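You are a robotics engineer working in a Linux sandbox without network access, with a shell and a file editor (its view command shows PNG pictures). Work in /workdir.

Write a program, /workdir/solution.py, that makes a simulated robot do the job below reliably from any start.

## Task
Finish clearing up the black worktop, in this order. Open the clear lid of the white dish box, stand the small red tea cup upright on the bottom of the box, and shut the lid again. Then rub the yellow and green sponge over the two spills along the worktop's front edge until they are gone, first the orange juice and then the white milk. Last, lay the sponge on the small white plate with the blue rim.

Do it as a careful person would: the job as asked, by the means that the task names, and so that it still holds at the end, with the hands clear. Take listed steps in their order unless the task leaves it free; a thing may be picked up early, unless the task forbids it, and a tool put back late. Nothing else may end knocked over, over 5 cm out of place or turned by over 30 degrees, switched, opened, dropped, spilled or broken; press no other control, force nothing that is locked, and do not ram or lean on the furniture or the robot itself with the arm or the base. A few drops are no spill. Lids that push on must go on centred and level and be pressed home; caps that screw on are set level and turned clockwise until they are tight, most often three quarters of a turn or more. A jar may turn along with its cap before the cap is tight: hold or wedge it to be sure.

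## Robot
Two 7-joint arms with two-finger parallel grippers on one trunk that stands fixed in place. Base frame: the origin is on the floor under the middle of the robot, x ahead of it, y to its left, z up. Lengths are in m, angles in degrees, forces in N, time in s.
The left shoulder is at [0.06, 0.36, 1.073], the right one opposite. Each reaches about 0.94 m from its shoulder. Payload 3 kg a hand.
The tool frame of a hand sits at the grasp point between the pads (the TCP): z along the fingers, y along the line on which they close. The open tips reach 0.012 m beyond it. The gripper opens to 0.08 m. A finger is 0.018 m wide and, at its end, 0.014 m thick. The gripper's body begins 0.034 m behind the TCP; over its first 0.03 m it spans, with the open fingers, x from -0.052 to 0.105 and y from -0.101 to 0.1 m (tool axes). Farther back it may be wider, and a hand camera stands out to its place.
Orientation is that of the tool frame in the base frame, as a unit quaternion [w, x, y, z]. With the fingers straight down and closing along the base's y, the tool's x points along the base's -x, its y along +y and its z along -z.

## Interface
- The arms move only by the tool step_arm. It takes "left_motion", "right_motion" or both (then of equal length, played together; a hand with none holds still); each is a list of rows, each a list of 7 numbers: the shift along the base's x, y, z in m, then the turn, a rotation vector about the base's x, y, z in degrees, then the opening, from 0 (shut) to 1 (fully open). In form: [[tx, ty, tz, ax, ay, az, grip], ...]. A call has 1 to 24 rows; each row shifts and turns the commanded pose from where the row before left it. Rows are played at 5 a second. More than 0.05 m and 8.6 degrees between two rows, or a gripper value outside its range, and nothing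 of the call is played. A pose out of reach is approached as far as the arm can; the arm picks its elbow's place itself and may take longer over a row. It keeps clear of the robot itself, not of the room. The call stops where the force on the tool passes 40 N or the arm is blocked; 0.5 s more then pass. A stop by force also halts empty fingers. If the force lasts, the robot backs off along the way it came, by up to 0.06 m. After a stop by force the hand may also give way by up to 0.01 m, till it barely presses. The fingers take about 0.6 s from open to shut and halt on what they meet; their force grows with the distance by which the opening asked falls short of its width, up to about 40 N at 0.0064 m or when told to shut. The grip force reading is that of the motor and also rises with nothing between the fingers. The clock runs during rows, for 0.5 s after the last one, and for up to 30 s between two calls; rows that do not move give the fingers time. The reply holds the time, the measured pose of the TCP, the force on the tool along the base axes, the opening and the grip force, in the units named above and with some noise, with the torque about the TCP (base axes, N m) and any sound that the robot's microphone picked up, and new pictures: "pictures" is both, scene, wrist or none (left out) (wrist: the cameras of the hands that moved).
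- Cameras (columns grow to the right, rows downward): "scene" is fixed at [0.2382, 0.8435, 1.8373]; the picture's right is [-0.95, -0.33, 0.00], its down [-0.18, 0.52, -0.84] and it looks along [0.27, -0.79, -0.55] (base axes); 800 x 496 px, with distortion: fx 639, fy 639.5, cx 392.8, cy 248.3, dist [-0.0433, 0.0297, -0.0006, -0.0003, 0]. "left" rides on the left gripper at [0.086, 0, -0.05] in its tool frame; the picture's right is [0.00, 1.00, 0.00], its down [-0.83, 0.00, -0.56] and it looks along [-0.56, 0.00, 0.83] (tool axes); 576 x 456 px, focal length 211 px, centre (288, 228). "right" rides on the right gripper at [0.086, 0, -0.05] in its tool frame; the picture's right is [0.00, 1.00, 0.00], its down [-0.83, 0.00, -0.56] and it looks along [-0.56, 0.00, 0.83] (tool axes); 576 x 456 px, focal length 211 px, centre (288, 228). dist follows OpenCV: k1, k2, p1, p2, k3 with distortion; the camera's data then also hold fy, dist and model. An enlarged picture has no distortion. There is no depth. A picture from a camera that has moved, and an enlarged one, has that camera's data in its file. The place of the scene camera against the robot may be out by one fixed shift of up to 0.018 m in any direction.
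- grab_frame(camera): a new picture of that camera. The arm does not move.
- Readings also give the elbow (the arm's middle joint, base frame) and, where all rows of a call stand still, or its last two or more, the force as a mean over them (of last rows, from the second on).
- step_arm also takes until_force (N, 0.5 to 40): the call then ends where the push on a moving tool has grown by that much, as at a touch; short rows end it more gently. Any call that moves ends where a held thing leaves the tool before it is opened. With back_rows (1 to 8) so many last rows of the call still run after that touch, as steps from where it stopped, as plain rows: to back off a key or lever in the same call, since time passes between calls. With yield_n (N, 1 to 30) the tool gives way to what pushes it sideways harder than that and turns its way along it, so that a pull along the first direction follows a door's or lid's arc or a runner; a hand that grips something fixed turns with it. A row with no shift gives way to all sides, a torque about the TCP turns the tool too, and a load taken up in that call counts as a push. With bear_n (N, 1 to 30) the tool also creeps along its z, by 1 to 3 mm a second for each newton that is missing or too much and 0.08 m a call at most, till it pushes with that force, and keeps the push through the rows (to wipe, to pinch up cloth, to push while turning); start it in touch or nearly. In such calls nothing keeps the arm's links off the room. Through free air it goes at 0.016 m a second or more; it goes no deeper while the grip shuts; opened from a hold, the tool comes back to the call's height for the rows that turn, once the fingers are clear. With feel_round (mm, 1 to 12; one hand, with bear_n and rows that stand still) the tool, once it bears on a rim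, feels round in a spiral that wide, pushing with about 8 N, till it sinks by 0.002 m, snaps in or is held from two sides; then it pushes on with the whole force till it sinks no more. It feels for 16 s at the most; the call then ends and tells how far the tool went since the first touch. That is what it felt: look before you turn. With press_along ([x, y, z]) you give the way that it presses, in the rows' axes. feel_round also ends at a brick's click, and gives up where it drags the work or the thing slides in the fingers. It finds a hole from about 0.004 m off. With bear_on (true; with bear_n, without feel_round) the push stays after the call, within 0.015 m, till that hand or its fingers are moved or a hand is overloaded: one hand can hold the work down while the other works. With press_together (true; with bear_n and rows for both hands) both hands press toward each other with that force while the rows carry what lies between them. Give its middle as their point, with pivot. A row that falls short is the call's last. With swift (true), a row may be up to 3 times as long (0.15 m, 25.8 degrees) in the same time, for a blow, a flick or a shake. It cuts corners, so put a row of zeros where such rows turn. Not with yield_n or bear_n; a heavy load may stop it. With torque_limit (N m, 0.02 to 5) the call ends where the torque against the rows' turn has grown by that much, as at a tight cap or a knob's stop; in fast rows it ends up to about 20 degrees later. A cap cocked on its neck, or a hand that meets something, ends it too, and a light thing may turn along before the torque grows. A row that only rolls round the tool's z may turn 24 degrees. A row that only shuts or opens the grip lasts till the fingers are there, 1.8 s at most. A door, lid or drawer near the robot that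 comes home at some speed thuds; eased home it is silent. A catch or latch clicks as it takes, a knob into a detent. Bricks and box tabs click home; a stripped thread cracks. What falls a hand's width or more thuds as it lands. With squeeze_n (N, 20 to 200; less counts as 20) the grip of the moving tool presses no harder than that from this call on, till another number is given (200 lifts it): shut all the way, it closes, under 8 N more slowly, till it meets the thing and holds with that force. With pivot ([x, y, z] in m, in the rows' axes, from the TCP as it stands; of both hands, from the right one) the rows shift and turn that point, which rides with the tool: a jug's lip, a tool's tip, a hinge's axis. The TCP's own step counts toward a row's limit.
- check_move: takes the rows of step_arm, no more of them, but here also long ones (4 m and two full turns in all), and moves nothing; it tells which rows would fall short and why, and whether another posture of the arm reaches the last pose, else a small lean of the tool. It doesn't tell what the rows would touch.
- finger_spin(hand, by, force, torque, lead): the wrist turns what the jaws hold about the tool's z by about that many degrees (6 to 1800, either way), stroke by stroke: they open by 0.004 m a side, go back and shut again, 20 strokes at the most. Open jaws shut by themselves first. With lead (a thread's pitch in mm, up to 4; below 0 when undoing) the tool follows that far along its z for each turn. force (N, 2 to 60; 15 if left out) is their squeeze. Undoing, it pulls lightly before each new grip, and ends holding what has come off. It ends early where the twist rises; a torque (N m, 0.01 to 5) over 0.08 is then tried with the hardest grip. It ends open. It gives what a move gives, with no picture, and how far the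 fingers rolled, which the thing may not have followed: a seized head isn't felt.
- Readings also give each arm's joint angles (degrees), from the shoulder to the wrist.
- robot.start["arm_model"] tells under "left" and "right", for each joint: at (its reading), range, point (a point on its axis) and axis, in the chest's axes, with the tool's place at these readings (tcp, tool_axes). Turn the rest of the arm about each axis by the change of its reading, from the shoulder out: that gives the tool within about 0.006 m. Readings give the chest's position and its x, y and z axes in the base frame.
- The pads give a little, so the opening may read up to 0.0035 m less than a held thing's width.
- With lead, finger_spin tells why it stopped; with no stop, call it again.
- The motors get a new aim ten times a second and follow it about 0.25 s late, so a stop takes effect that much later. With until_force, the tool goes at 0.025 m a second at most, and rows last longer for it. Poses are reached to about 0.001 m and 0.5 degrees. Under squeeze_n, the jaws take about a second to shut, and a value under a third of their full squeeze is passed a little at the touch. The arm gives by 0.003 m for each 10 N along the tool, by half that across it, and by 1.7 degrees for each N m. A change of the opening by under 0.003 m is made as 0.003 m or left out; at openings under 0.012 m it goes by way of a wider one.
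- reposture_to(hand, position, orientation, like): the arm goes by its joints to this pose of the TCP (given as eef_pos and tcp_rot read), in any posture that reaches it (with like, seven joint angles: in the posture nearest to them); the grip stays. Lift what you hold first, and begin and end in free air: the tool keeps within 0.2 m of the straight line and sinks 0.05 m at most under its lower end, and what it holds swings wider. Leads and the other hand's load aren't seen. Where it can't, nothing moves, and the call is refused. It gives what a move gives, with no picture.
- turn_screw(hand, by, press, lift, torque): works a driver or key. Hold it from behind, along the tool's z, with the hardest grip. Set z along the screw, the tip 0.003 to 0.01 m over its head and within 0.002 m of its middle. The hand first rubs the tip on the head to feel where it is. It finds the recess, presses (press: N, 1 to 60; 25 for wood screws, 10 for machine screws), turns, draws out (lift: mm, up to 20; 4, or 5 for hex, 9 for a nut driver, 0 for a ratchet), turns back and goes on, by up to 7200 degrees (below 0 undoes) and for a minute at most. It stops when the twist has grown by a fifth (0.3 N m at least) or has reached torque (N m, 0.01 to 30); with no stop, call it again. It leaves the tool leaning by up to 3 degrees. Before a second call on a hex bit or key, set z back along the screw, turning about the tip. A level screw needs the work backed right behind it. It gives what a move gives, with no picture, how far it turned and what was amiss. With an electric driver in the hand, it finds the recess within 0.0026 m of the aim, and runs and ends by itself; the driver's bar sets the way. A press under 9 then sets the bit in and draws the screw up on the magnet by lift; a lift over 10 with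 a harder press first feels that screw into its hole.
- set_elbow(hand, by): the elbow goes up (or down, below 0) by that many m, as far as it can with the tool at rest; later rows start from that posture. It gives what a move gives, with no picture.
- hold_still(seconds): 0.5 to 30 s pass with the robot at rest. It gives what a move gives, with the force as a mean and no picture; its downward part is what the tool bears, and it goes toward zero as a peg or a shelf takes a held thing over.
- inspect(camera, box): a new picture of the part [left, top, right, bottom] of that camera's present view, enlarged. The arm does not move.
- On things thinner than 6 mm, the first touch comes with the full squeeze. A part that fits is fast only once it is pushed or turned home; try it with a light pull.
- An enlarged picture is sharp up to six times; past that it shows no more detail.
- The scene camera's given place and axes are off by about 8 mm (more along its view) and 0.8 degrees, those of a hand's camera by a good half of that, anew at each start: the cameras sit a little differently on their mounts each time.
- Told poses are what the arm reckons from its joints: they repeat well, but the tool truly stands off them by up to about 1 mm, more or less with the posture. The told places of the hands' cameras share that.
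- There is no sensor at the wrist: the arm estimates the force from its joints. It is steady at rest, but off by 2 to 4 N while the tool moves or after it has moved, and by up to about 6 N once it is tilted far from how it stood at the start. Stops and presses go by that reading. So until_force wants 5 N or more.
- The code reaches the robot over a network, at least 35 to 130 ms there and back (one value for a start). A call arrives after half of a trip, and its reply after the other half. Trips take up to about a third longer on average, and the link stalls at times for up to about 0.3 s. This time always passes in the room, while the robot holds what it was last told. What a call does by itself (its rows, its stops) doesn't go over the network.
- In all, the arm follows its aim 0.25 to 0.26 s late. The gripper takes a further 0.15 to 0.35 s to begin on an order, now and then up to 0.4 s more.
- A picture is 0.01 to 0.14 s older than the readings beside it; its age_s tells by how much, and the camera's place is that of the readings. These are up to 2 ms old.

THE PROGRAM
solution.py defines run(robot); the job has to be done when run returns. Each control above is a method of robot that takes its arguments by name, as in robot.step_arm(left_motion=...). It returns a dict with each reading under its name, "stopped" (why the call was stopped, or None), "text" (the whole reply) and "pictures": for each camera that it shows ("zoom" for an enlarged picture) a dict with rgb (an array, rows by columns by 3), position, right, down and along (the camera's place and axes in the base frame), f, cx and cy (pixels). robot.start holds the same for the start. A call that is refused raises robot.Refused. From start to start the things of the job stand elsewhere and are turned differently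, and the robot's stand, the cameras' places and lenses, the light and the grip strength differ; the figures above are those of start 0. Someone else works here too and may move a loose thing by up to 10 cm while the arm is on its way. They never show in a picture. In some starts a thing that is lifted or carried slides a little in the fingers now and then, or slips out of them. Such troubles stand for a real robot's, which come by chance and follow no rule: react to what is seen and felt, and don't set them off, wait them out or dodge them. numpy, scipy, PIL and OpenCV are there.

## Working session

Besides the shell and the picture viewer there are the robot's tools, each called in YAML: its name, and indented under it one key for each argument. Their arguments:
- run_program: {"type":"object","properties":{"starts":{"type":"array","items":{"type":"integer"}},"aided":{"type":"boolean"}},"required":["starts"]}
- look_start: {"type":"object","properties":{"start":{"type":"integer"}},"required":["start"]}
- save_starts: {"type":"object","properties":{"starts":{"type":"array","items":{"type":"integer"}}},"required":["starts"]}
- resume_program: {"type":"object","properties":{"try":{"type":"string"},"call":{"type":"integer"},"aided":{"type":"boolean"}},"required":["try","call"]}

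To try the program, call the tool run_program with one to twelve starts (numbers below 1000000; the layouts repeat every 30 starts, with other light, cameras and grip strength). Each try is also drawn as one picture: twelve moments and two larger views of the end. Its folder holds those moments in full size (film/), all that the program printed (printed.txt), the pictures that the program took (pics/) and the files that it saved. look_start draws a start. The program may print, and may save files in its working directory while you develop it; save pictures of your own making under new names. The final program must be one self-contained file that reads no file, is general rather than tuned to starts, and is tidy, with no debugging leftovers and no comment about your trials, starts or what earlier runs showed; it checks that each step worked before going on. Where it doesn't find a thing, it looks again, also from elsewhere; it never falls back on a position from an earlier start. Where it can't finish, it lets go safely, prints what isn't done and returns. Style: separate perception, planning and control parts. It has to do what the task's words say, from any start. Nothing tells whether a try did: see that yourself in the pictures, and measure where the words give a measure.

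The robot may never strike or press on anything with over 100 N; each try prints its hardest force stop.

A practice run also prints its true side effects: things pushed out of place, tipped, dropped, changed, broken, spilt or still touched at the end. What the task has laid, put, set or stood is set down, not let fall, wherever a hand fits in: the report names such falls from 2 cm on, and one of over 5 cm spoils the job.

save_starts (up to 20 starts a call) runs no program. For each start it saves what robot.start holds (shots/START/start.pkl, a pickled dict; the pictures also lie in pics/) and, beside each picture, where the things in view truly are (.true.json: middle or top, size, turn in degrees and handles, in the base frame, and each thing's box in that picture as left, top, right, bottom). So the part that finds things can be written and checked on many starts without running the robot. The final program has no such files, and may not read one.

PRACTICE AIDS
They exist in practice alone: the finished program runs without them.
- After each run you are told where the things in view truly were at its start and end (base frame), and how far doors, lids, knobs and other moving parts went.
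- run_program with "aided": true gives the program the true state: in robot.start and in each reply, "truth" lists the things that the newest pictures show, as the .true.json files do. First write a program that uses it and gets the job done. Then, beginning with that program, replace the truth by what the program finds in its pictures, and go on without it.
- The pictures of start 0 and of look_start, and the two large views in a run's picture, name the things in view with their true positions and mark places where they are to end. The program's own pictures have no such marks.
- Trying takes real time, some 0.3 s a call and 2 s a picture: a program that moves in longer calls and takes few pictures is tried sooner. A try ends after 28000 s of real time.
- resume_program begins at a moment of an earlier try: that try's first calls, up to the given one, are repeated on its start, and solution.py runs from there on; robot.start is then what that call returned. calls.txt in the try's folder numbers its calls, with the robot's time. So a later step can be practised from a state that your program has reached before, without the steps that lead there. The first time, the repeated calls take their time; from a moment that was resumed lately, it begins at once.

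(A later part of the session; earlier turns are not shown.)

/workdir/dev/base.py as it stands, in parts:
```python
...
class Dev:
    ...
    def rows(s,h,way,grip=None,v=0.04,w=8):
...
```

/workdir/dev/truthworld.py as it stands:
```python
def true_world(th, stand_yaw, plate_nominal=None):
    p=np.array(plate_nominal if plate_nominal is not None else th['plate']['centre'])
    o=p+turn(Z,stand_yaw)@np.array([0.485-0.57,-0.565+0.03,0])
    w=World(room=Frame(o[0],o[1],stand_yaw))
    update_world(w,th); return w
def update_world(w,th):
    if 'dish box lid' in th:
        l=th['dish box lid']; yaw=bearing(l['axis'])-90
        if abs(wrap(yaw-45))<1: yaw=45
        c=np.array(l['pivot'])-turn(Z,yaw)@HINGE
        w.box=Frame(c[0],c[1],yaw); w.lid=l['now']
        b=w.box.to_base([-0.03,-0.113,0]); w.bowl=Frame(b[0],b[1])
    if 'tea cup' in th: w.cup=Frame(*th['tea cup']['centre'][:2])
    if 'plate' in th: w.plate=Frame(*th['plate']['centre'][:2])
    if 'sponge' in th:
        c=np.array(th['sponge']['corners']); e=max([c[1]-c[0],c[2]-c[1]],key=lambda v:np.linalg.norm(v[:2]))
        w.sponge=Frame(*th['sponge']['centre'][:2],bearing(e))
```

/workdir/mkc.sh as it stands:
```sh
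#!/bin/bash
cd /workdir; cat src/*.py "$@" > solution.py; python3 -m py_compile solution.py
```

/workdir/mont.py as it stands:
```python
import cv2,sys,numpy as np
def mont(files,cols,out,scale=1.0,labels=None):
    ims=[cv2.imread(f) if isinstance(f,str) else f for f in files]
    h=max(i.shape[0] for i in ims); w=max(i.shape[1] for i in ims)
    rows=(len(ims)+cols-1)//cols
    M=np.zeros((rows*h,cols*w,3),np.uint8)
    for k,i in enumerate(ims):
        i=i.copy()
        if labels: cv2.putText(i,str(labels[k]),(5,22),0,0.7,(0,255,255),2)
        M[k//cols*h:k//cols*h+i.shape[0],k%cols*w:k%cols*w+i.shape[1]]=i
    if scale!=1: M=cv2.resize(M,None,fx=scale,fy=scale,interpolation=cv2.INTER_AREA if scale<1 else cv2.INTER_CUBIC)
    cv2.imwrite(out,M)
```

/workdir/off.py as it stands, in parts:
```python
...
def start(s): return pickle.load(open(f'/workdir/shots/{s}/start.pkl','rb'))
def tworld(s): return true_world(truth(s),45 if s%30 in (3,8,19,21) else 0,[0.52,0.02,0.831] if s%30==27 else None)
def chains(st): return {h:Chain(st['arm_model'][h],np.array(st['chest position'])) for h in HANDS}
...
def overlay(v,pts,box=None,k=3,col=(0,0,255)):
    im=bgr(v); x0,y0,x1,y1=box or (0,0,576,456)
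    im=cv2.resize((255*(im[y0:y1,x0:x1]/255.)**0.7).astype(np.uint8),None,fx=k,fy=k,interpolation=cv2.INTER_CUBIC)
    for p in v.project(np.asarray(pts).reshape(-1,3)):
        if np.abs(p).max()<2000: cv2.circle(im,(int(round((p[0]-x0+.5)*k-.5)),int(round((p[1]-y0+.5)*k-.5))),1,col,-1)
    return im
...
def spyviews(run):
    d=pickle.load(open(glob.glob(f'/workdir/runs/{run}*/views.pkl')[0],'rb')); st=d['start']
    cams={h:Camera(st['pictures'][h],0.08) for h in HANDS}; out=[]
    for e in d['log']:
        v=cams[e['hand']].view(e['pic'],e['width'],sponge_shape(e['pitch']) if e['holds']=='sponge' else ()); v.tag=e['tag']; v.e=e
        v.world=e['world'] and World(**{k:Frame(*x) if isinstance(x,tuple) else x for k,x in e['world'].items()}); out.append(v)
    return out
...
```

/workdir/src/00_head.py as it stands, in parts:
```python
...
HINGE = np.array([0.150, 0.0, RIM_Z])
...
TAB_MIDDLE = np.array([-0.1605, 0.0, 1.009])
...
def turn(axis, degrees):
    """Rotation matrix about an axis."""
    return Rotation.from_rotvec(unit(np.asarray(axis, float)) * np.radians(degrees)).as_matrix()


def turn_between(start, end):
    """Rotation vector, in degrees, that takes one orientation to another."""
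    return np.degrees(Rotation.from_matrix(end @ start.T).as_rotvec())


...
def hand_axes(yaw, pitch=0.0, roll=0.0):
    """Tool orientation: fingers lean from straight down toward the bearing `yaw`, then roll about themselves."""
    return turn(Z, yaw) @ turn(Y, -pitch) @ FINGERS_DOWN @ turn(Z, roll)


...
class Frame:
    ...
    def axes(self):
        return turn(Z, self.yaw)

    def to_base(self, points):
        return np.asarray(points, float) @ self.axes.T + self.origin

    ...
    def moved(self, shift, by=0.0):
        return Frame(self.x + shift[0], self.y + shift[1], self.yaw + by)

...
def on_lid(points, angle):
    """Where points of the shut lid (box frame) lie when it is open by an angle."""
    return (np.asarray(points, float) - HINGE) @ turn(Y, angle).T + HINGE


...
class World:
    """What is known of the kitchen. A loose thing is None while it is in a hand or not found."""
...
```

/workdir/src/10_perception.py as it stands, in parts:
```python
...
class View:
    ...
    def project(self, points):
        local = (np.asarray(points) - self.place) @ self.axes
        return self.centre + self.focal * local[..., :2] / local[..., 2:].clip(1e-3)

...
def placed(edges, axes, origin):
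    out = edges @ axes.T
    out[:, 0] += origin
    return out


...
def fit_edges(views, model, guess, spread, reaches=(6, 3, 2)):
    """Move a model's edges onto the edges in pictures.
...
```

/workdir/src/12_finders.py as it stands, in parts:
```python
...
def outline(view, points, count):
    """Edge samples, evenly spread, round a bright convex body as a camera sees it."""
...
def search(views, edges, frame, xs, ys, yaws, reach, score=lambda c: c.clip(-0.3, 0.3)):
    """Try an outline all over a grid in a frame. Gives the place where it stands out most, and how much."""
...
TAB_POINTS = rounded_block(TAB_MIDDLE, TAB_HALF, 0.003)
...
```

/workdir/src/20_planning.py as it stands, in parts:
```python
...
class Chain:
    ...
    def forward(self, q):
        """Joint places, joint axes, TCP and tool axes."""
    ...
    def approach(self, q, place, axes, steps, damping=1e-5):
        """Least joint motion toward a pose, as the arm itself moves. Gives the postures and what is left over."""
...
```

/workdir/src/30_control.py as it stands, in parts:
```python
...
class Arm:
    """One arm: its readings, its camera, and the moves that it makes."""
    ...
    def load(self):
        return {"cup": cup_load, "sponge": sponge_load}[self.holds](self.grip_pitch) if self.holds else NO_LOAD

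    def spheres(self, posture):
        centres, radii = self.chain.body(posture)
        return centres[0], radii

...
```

View /workdir/v/a.png

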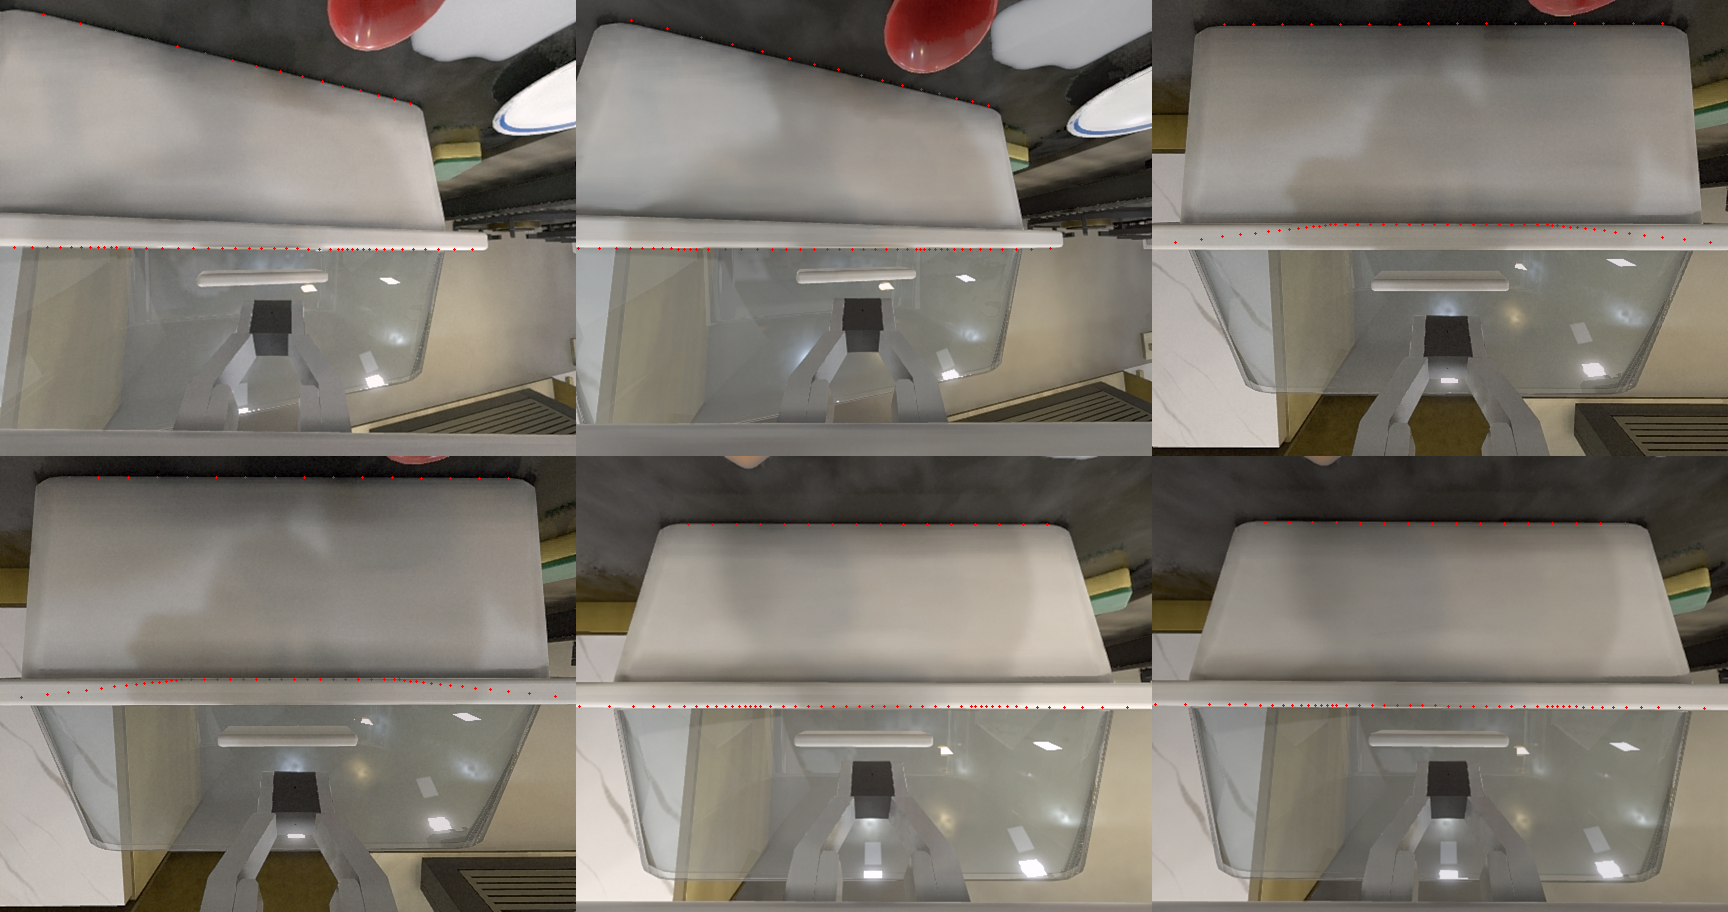

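```bash
cd /workdir && cat > t10.py <<'E'
from off import *
from t9 import runs
def fit_tab(views, box, angle, play, reaches):
    samples = {view: outline(view, box.to_base(on_lid(TAB_POINTS, angle)), 80) for view in views}
    hinge = box.to_base(HINGE)
    def model(values, view):
        swing = turn(box.axes[:, 1], values[2] - angle)
        return placed(samples[view], swing, hinge - swing @ hinge + values * [1, 1, 0])
    values, share = fit_edges(views, model, [0, 0, angle], np.array([play, play, 2.0]), reaches)
    return box.moved(values[:2]), float(values[2]), share
ims=[]
for r,n in runs:
    V=spyviews(r); T=tworld(n)
    for v in V:
        if v.tag.startswith('swing_lid'):
            b=v.world.box; a=0 if 'open' in v.tag else v.world.lid
            th=v.e['truth']; TT=World(room=T.room); update_world(TT,th)
            tt=TT.box.to_base(on_lid(TAB_MIDDLE,TT.lid))
            out=[]
            for reaches in ((10,5,2,2),(14,8,4,2,2)):
                b2,a2,share=fit_tab([v],b,a,0.006,reaches)
                out+=[((b2.to_base(on_lid(TAB_MIDDLE,a2))-tt)@T.box.axes*1000).round(1),round(a2,1),round(share,2)]
            print(n,v.tag[10:14],round(TT.lid,1),((b.to_base(on_lid(TAB_MIDDLE,a))-tt)@T.box.axes*1000).round(1),*out)
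            e=outline(v,b2.to_base(on_lid(TAB_POINTS,a2)),60)[:,0]; c=v.project(e.mean(0)).astype(int)
            ims.append(overlay(v,e,box=(c[0]-95,c[1]-30,c[0]+95,c[1]+30),k=2))
ims+=[ims[0]*0]*(-len(ims)%4)
cv2.imwrite('v/a.png',np.concatenate([np.concatenate(ims[i:i+4],1) for i in range(0,len(ims),4)],0))
E
python3 t10.py
```

```text
7 open -0.0 [2.1 4.7 0. ] [2.8 1.3 5. ] 0.9 0.64 [3.1 1.3 5. ] 0.9 0.64
7 shut 76.5 [ 0.2  2.2 -0.4] [ 0.8  0.1 -0.2] 76.3 0.96 [ 0.8  0.1 -0.2] 76.3 0.96
6 open -0.0 [-1.7 -1.3 -0. ] [ 3.4 -0.8  1.7] 0.3 0.71 [ 3.4 -0.8  1.7] 0.3 0.71
6 shut 76.6 [ 2.8 -1.   0.4] [ 0.2 -1.3 -0.2] 76.4 1.0 [ 0.2 -1.3 -0.2] 76.4 1.0
1 open -0.0 [-3.5  3.3  0. ] [2.6 0.2 1.6] 0.3 0.85 [2.4 0.3 1.6] 0.3 0.69
1 shut 76.5 [1.5 5.2 0.3] [-1.1  0.6 -0.8] 75.7 1.0 [-1.1  0.5 -0.8] 75.7 1.0
2 open -0.0 [-4.5 -1.9  0. ] [4.2 0.1 0.8] 0.1 0.71 [9.3 0.1 1.7] 0.3 0.6
2 shut 76.1 [-6.9 -1.8 -0.9] [-0.6  1.  -0.6] 75.5 1.0 [-0.6  1.  -0.6] 75.5 1.0
4 open -0.0 [ 0.9  4.2 -0. ] [2.1 0.8 1.6] 0.3 0.98 [2.2 0.7 1.6] 0.3 0.7
4 shut 76.6 [8.6 2.3 1.3] [-0.7  1.2 -0.3] 76.2 0.98 [-0.7  1.2 -0.3] 76.3 0.98
5 open -0.0 [-4.9 -0.3 -0. ] [ 4.7 -0.7  1. ] 0.2 0.92 [ 4.8 -0.8  1. ] 0.2 0.94
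5 shut 76.1 [-8.4  2.2 -1.1] [-0.6 -0.4 -0.1] 76.0 0.94 [-0.6 -0.4 -0.1] 76.0 0.95
8 open -0.0 [2.3 2.9 0. ] [-0.3  1.3  1.4] 0.3 0.96 [-0.4  1.2  1.3] 0.2 0.96
8 open -0.0 [3.8 2.8 0. ] [-0.3  1.1  1.4] 0.3 0.96 [-0.3  1.   1.4] 0.3 0.96
8 shut 76.7 [20.1  0.1  2.4] [-0.1  1.4  1.2] 78.1 1.0 [-0.2  1.3  1.2] 78.2 1.0
10 open -0.0 [6.1 4.5 0. ] [1.1 0.9 1.3] 0.2 0.98 [1.1 0.9 1.3] 0.2 0.98
10 open -0.0 [7.  4.6 0. ] [0.9 1.1 1.6] 0.3 0.98 [0.8 1.1 1.6] 0.3 0.98
17 open -0.0 [-0.8  1.6 -0. ] [0.2 0.6 2. ] 0.4 0.9 [0.1 0.6 2. ] 0.4 0.9
17 shut 76.8 [8.8 0.3 1.2] [-0.4  0.2  1.4] 78.5 1.0 [-0.4  0.2  1.4] 78.5 1.0
13 open -0.0 [-2.3 -0.6  0. ] [-1.8 -1.   0.3] 0.1 0.96 [2.6 1.  4.5] 0.8 0.67
13 shut 76.6 [ 6.7 -1.   0.9] [-1.4 -0.3  0.1] 76.7 1.0 [-1.4 -0.3  0.1] 76.7 1.0
3 open -0.0 [-1.9  2.6  0. ] [-0.5  1.   1.1] 0.2 0.99 [-4.4  0.6  7.7] 1.4 0.6
3 shut 76.6 [4.3 4.3 0.5] [-0.5  0.6  0.9] 77.7 1.0 [-0.5  0.5  0.9] 77.7 1.0
```

View /workdir/v/a.png

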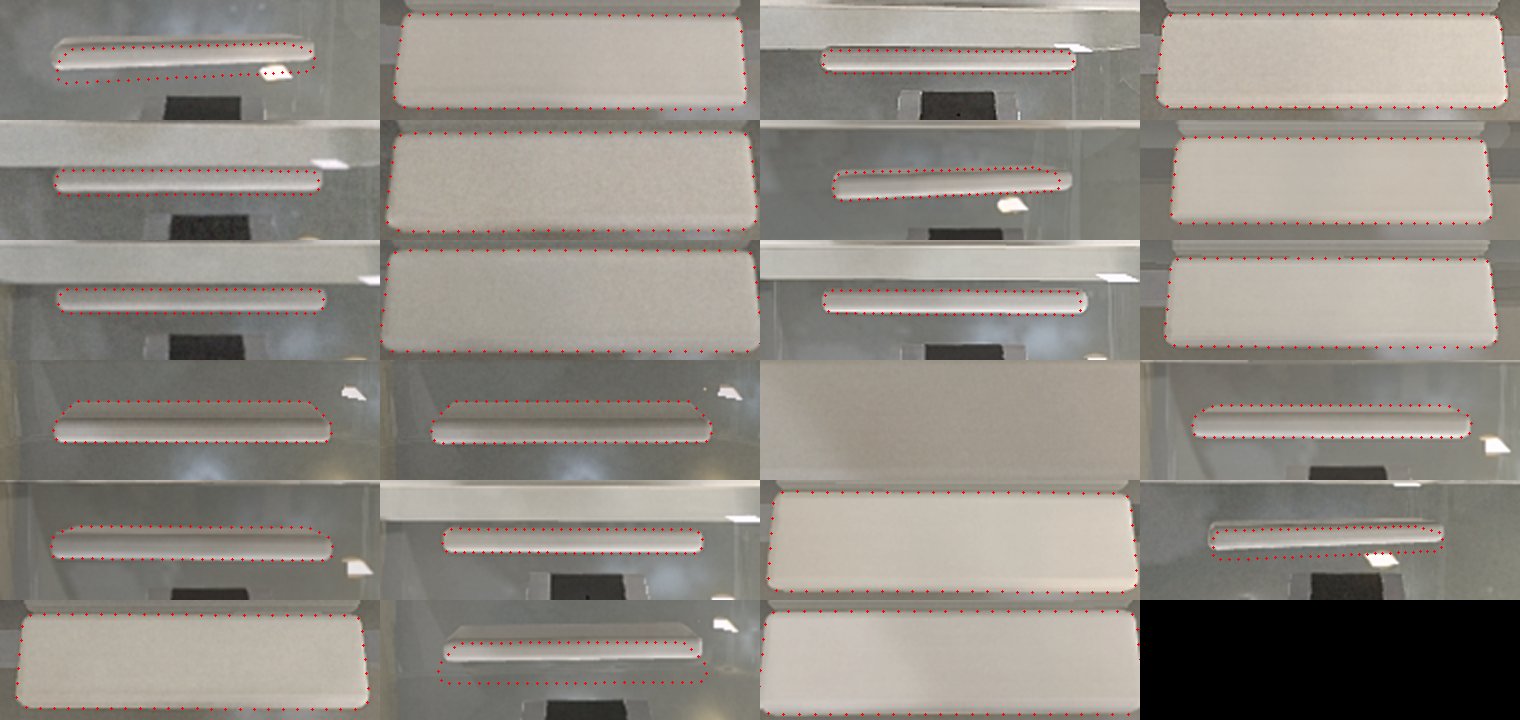

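```bash
cd /workdir && grep -n -B12 -A22 "blocked" runs/021_start13/log.txt | cut -c1-330 | head -70; python3 -c "
from off import *
st=start(13); print(st['arm_model']['right']['range'])"; cat dev/e6.py; cat runs/022_start13/printed.txt | head -30
```

```text
138-101 162.3 step_arm right {} [0.5907, 0.0441, 0.9206] F [-1.3, 0.3, -0.7] w 0.0381 7.2 q [68.5, 33.6, -32.4, 101.7, 5.1, 47.0, 79.7]  {}
139-102 168.3 step_arm right {} [0.4049, -0.3551, 1.0868] F [-0.8, 1.2, -2.2] w 0.0381 7.6 q [51.0, -58.5, -42.3, 153.9, -40.1, 72.5, 34.6]  {}
140-103 169.1 step_arm right {} [0.407, -0.3549, 1.1202] F [-1.6, 1.6, -1.2] w 0.0381 7.7 q [52.1, -58.7, -39.7, 149.6, -37.5, 76.8, 34.1]  {}
141-   view 17 look<spill_left
142-       find_plate Frame(x=0.4188502213682612, y=0.016507370081135224, yaw=-0.1422752605853461)
143-105 171.7 step_arm right {} [0.3924, -0.3793, 1.0445] F [-1.7, 2.2, -0.4] w 0.0381 8.3 q [50.9, -80.6, -59.6, 161.5, -53.0, 71.0, -15.6]  {}
144-   view 18 look<spill_left
145-       find_plate None
146-       find_rest 1830
147-107 175.8 step_arm right {} [0.3969, -0.2918, 0.9017] F [-1.7, 0.4, -1.6] w 0.0381 7.5 q [54.7, -27.1, -57.2, 169.1, -64.4, 24.7, 57.0]  {}
148-108 177.0 step_arm right {} [0.3971, -0.2919, 0.8563] F [-0.9, 1.7, -2.3] w 0.0381 7.5 q [58.3, -7.2, -61.5, 167.2, -68.9, 6.0, 64.4]  {}
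149-109 178.8 step_arm right {'until_force': 5} [0.3971, -0.2915, 0.8401] F [-0.6, 1.9, 0.1] w 0.0381 7.9 q [58.4, 1.6, -61.0, 165.8, -70.7, -1.9, 68.6] stopped in row 6 (right hand): the force on the tool changed by as much as was asked; the commanded pose now lies on the row's line, as far along as the tool got {}
150:110 179.8 step_arm right {} [0.3973, -0.2993, 0.8405] F [-0.7, 1.4, -1.9] w 0.0381 7.7 q [57.0, 1.4, -61.3, 166.0, -71.0, -2.2, 67.1] stopped in row 2 (right hand): the arm was blocked (arm near the robot's body); the commanded pose is now the measured one {}
151:RETRY the right hand did not arrive: stopped in row 2 (right hand): the arm was blocked (arm near the robot's body); the commanded pose is now the measured one
152-111 181.9 hold_still right {} [0.3973, -0.299, 0.8404] F [-0.7, -0.1, -1.3] w 0.0381 7.1 q [57.1, 1.4, -61.3, 166.0, -71.2, -2.1, 67.3]  {}
153-112 185.5 step_arm right {'until_force': 20} [0.3972, -0.2997, 0.9108] F [-1.1, 1.5, -1.8] w 0.0381 7.6 q [51.2, -29.7, -54.7, 169.6, -62.0, 26.7, 53.3]  {}
154-113 187.8 step_arm right {} [0.4069, -0.3566, 1.1208] F [-0.6, 0.9, -2.1] w 0.0381 7.6 q [49.2, -57.3, -38.1, 150.1, -35.8, 75.1, 31.9]  {}
155-   view 19 look<spill_left
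156-       find_plate Frame(x=0.4190207496553366, y=0.0164283012068702, yaw=-0.1422752605853295)
157-115 190.4 step_arm right {} [0.3926, -0.3787, 1.0445] F [-1.1, 2.2, -1.6] w 0.0381 7.3 q [49.2, -77.6, -58.4, 161.9, -50.9, 68.5, -17.1]  {}
158-   view 20 look<spill_left
159-       find_plate None
160-       find_rest 1088
161-117 193.1 step_arm right {} [0.4043, -0.3243, 0.9012] F [-1.4, 2.0, -1.1] w 0.0381 6.7 q [54.3, -30.7, -66.1, 168.6, -64.3, 24.1, 33.2]  {}
162-118 194.3 step_arm right {} [0.4055, -0.3238, 0.8558] F [-0.3, 2.1, -2.1] w 0.0381 7.5 q [60.0, -7.2, -69.9, 169.1, -54.0, 1.1, 28.7]  {}
163-119 196.4 step_arm right {'until_force': 5} [0.4062, -0.3238, 0.8379] F [0.6, 2.2, 1.8] w 0.0371 8.5 q [101.3, -2.5, -99.9, 172.5, -9.3, -6.6, -4.4] stopped in row 7 (right hand): the force on the tool changed by as much as was asked; the commanded pose now lies on the row's line, as far along as the tool got {}
164-120 201.8 step_arm right {} [0.4136, -0.3347, 0.8379] F [-2.5, 3.6, 0.7] w 0.0381 7.9 q [108.0, -3.0, -106.2, 171.5, -1.3, -5.8, -12.1]  {}
165-121 205.0 step_arm right {} [0.4219, -0.3341, 0.8382] F [-2.1, 3.6, 0.9] w 0.0381 7.6 q [122.5, -3.3, -119.3, 170.0, 3.5, -5.3, -15.5]  {}
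166-122 207.4 step_arm right {} [0.4215, -0.3353, 0.9015] F [-1.3, 2.2, -2.8] w 0.0381 7.9 q [132.2, 26.5, -115.3, 165.5, 64.8, 25.6, -56.8]  {}
167-123 223.0 hold_still right {} [0.4216, -0.3354, 0.9014] F [-1.1, 2.2, -2.9] w 0.0381 7.4 q [132.2, 26.5, -115.2, 165.5, 64.8, 25.5, -56.9]  {}
168-124 224.5 step_arm right {} [0.4066, -0.3575, 0.9968] F [-0.6, 1.9, -3.1] w 0.0381 7.5 q [136.5, 52.0, -133.4, 167.4, 62.0, 52.2, -69.4]  {}
169-   view 21 look<spill_left
170-       find_plate Frame(x=0.41795026854204337, y=0.014537096338693588, yaw=-0.14227526058534082)
171-126 226.5 step_arm right {} [0.4082, -0.3555, 1.1199] F [-0.8, 1.7, -1.6] w 0.0381 7.6 q [125.5, 61.4, -137.9, 149.1, 40.4, 79.2, -34.8]  {}
172-   view 22 look<spill_left
173-       find_plate Frame(x=0.418529781219462, y=0.01608924266181206, yaw=-0.14227526058529968)
[[-164.0, 164.0], [-99.0, 99.0], [-164.0, 164.0], [6.0, 174.0], [-164.0, 164.0], [-33.0, 179.0], [-209.0, 119.0]]
import pickle
np.set_printoptions(precision=0,suppress=True,linewidth=200)
def run(robot):
    st=pickle.load(open('/workdir/shots/13/start.pkl','rb'))
    class R:
        start=st; Refused=robot.Refused
        def __getattr__(s,n): return getattr(robot,n)
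    rd=dict(robot.start); arm=Arm(R(),'right',dict(st)); arm.readings=rd; arm.aim=arm.pose; arm.grip=0.45; ch=arm.chain
    p0,ax=arm.pose; p0=at_height(p0,0.852)
    arm.move([(p0+0.05*Z,ax)])
    for yaw in (0,):
        ax=hand_axes(yaw,14); top=np.array([0.385,-0.29,0.90])
        sd=np.tile(ch.seeds(top[None],ax[None])[0],(8,1))+np.random.default_rng(0).normal(0,25,(72,7))*[1,1,1,0,1,0,0]
        q,e=ch.approach(sd,top,np.tile(ax,(72,1,1)),30,1e-3); q=q[(e<1e-3)&(ch.strain(q)<1.2)]
        el=ch.forward(q)[0][:,3]-ch.shoulder; o=np.argsort(el[:,1]); keep=[]
        for i in o:
            if not keep or el[i,1]-el[keep[-1],1]>0.06: keep.append(i)
        for i in keep:
            try: arm._reposture(q[i])
            except Exception as e: print('refused',q[i],str(e)[:80]); continue
            print('elbow',el[i]*100,q[i],'got',arm.joints)
            for t in ([0.385,-0.29,0.85],[0.385,-0.43,0.85],[0.385,-0.29,0.85],top):
                qq=arm.joints[None]; a=arm.aim[0]
                for s in np.linspace(0,1,8)[1:]: qq,_=ch.approach(qq,a+(np.array(t)-a)*s,ax[None],2)
                st_=arm.move([(np.array(t),ax)],0.02); print('    ',arm.joints,'dev',np.abs(arm.joints-qq[0]).max().round(),(st_ or '')[:70][-45:])
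refused [-104.   85.   96.  169.  -96.   80.   67.] it found no way there; nothing moved
refused [-112.   46.  107.  169.  -80.   43.   66.] it found no way there; nothing moved
refused [-121.   34.  117.  170.  -71.   31.   62.] it found no way there; nothing moved
refused [ 107.  -12.  -80.  150.  134.  -26. -114.] it found no way there; nothing moved
refused [ 144.   37. -111.  170.   69.   28.  -31.] it found no way there; nothing moved
```

```bash
cd /workdir && cat > dev/e7.py <<'E'
import pickle
np.set_printoptions(precision=0,suppress=True,linewidth=200)
def run(robot):
    st=pickle.load(open('/workdir/shots/13/start.pkl','rb'))
    class R:
        start=st; Refused=robot.Refused
        def __getattr__(s,n): return getattr(robot,n)
    rd=dict(robot.start); arm=Arm(R(),'right',dict(st)); arm.readings=rd; arm.aim=arm.pose; arm.grip=0.45; ch=arm.chain
    p0,ax=arm.pose
    def check(pts,ax):
        p,a=arm.pose; rows=[]
        for t in pts:
            rows.append([*map(float,np.array(t)-p),*map(float,turn_between(a,ax)),0.45]); p,a=np.array(t),ax
        r=robot.check_move(right_motion=rows); return r['text'].replace('\n',' | ')[:420]
    for k in range(7):
        print(arm.joints,'elbow',arm.readings['right_elbow'])
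        for x in (0.365,0.40):
            print('   ',x,check([[x,-0.29,0.9],[x,-0.29,0.84],[x,-0.36,0.84],[x,-0.44,0.84]],hand_axes(0,14)))
        r=robot.set_elbow(hand='right',by=-0.04 if k<3 else 0.06); arm.readings.update(r); 
        if r['stopped']: print(r['stopped'])
E
./mkc.sh dev/e7.py
```

```text
(no output)
```

resume_program:
  try: "021_start13"
  call: 107

```text
start 13: the program ran to its end; ended at 185 s after 21 calls; force stops 0; side effects: sponge is still touched; picture: runs/024_start13/film.png
truly, at the start (base frame, m): dish box lid middle [0.637, -0.285, 1.081], turned to -0.0 degrees (shut 0.0, open 80.0); tea cup middle [0.414, -0.251, 0.842], turned 98.0 degrees; dish box top [0.64, -0.285, 0.825], turned -90.0 degrees; sponge middle [0.599, 0.04, 0.836]; plate middle [0.42, 0.02, 0.831], turned -90.0 degrees
truly, at the end (base frame, m): dish box lid middle [0.637, -0.285, 1.081], turned to -0.0 degrees (shut 0.0, open 80.0); tea cup middle [0.68, -0.205, 0.847], turned 143.0 degrees; dish box top [0.64, -0.285, 0.825], turned -90.0 degrees; sponge middle [0.397, -0.292, 0.896]; plate middle [0.42, 0.02, 0.831], turned -90.0 degrees; noodle bowl middle [0.61, -0.398, 0.864], turned -90.0 degrees; dish box middle [0.64, -0.285, 0.904], turned -90.0 degrees
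truly, parts that move: dish box lid turns from 0 (shut) to 80 (open) degrees: -0 at the start, -0 to 76.6 on the way, -0 at the end; dish cupboard door turns from 0 (shut) to 88 (open) degrees: 0 at the start, 0 to 0 on the way, 0 at the end; bowl cupboard door turns from 0 (shut) to 92 (open) degrees: 0 at the start, 0 to 0 on the way, 0 at the end; gas hob right knob turns from 0 (shut) to 160 (open) degrees: 0 at the start, 0 to 0 on the way, 0 at the end
[ 55. -27. -57. 169. -64.  25.  57.] elbow [0.0559, -0.4849, 1.375]
    0.365 right hand would fall short: row 1 (row 1: the arm would meet the robot's body; short by 0.009 m and 0.0 degrees; another posture of the arm reaches the last pose)
    0.4 every row is in reach
[ 55. -27. -57. 169. -64.  25.  57.] elbow [0.0559, -0.4849, 1.375]
    0.365 right hand would fall short: row 1 (row 1: the arm would meet the robot's body; short by 0.011 m and 0.0 degrees; another posture of the arm reaches the last pose)
    0.4 every row is in reach
[ 55. -27. -57. 169. -64.  25.  57.] elbow [0.0559, -0.4849, 1.375]
    0.365 right hand would fall short: row 1 (row 1: the arm would meet the robot's body; short by 0.011 m and 0.0 degrees; another posture of the arm reaches the last pose)
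    0.4 every row is in reach
[ 55. -27. -57. 169. -64.  25.  57.] elbow [0.0559, -0.4849, 1.375]
    0.365 right hand would fall short: row 1 (row 1: the arm would meet the robot's body; short by 0.011 m and 0.0 degrees; another posture of the arm reaches the last pose)
    0.4 every row is in reach
[ 39. -21. -40. 171. -51.  17.  48.] elbow [0.0519, -0.435, 1.3911]
    0.365 right hand would fall short: row 1, 2, 3, 4 (row 1: the arm would meet the robot's body; short by 0.005 m and 0.0 degrees; another posture of the arm reaches the last pose)
    0.4 every row is in reach
[ 26. -19. -24. 172. -38.  14.  39.] elbow [0.047, -0.4029, 1.3959]
    0.365 right hand would fall short: row 1, 2, 3, 4 (row 1: the arm would meet the robot's body; short by 0.005 m and 0.0 degrees; another posture of the arm reaches the last pose)
    0.4 every row is in reach
[ 26. -19. -24. 172. -38.  14.  39.] elbow [0.047, -0.4029, 1.3959]
    0.365 right hand would fall short: row 1, 2, 3, 4 (row 1: the arm would meet the robot's body; short by 0.005 m and 0.0 degrees; another posture of the arm reaches the last pose)
    0.4 every row is in reach
```

```bash
cd /workdir && cat > t10.py <<'E'
from off import *
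ch=chains(start(13))['right']
Q=np.array([[57,1.4,-61.3,166,-71,-2.2,67.1],[58.4,1.6,-61,165.8,-70.7,-1.9,68.6],[54.7,-27.1,-57.2,169.1,-64.4,24.7,57],[58.3,-7.2,-61.5,167.2,-68.9,6,64.4],[101.3,-2.5,-99.9,172.5,-9.3,-6.6,-4.4],[60,-7.2,-69.9,169.1,-54,1.1,28.7],[132.2,26.5,-115.3,165.5,64.8,25.6,-56.8],[26,-19,-24,172,-38,14,39],[39,-21,-40,171,-51,17,48]])
q,_=ch.approach(Q[[2,8,7]],np.array([[0.375,-0.29,0.9],[0.37,-0.29,0.9],[0.37,-0.29,0.9]]),np.tile(hand_axes(0,14),(3,1,1)),5); Q=np.r_[Q,q]
c,r=ch.spheres(Q); J=ch.forward(Q)[0]
for i in range(len(Q)):
    d=np.linalg.norm(c[i]-ch.shoulder,axis=1)-r
    hor=np.linalg.norm((c[i]-ch.shoulder)[:,:2],axis=1)-r
    print(Q[i].round(),'wrist',(J[i,4]-ch.shoulder).round(3),'d',d[:9].round(3),'hor',hor[:6].round(3))
E
python3 t10.py; grep -h "^[0-9]" runs/02[13]_start*/log.txt | python3 -c "
import sys,re,numpy as np
q=np.array([eval(re.search(r' q (\[.*?\])',l).group(1)) for l in sys.stdin if ' q [' in l]); print(len(q)); print(q[q[:,3]>160])"
```

```text
[ 57.   1. -61. 166. -71.  -2.  67.] wrist [ 0.254 -0.02  -0.04 ] d [0.201 0.167 0.143 0.224 0.127 0.129 0.143 0.164 0.209] hor [0.198 0.162 0.135 0.222 0.127 0.125]
[ 58.   2. -61. 166. -71.  -2.  69.] wrist [ 0.256 -0.013 -0.039] d [0.202 0.168 0.144 0.225 0.129 0.13  0.144 0.165 0.209] hor [0.199 0.163 0.136 0.223 0.129 0.126]
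[ 55. -27. -57. 169. -64.  25.  57.] wrist [ 0.24  -0.005  0.018] d [0.184 0.151 0.129 0.216 0.116 0.12  0.135 0.155 0.199] hor [0.183 0.151 0.129 0.215 0.108 0.095]
[ 58.  -7. -62. 167. -69.   6.  64.] wrist [ 0.25  -0.01  -0.025] d [0.194 0.161 0.137 0.221 0.122 0.125 0.14  0.16  0.205] hor [0.193 0.158 0.133 0.22  0.122 0.116]
[ 101.   -2. -100.  172.   -9.   -7.   -4.] wrist [ 0.214  0.008 -0.056] d [0.164 0.162 0.165 0.21  0.178 0.178 0.183 0.176 0.188] hor [0.157 0.155 0.158 0.207 0.178 0.173]
[ 60.  -7. -70. 169. -54.   1.  29.] wrist [ 0.235 -0.036 -0.035] d [0.184 0.155 0.137 0.217 0.128 0.131 0.144 0.16  0.199] hor [0.181 0.152 0.132 0.216 0.128 0.122]
[ 132.   26. -115.  166.   65.   26.  -57.] wrist [0.25  0.072 0.018] d [0.204 0.238 0.265 0.236 0.294 0.289 0.282 0.244 0.21 ] hor [0.203 0.237 0.263 0.235 0.283 0.267]
[ 26. -19. -24. 172. -38.  14.  39.] wrist [0.223 0.01  0.015] d [0.167 0.147 0.136 0.211 0.136 0.139 0.15  0.158 0.19 ] hor [0.167 0.147 0.136 0.21  0.127 0.112]
[ 39. -21. -40. 171. -51.  17.  48.] wrist [0.229 0.    0.015] d [0.173 0.146 0.129 0.211 0.122 0.126 0.139 0.154 0.193] hor [0.172 0.146 0.129 0.21  0.114 0.099]
[ 51. -31. -55. 173. -67.  26.  59.] wrist [ 0.221 -0.005  0.017] d [0.164 0.131 0.108 0.196 0.096 0.101 0.12  0.142 0.188] hor [0.164 0.131 0.108 0.195 0.087 0.074]
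[ 36. -26. -38. 174. -54.  19.  51.] wrist [0.212 0.001 0.019] d [0.156 0.127 0.109 0.193 0.102 0.108 0.124 0.142 0.183] hor [0.155 0.127 0.109 0.191 0.092 0.076]
[ 25. -24. -22. 174. -41.  15.  41.] wrist [0.211 0.011 0.025] d [0.156 0.134 0.122 0.198 0.122 0.126 0.139 0.15  0.183] hor [0.154 0.133 0.122 0.196 0.11  0.093]
1541
[[   1.8  -40.2   25.2 ...  116.7    6.7 -101.3]
 [   2.1  -40.1   25.  ...  116.4    6.5 -100.9]
 [ -21.5  -27.4   42.8 ...  136.2   14.8 -122. ]
 ...
 [  21.4   -6.1  -39.  ...  -61.8   14.8  101.9]
 [  21.9  -30.3  -34.9 ...  -49.2   37.1   89.8]
 [  21.9  -30.4  -34.9 ...  -49.1   37.2   89.8]]
```

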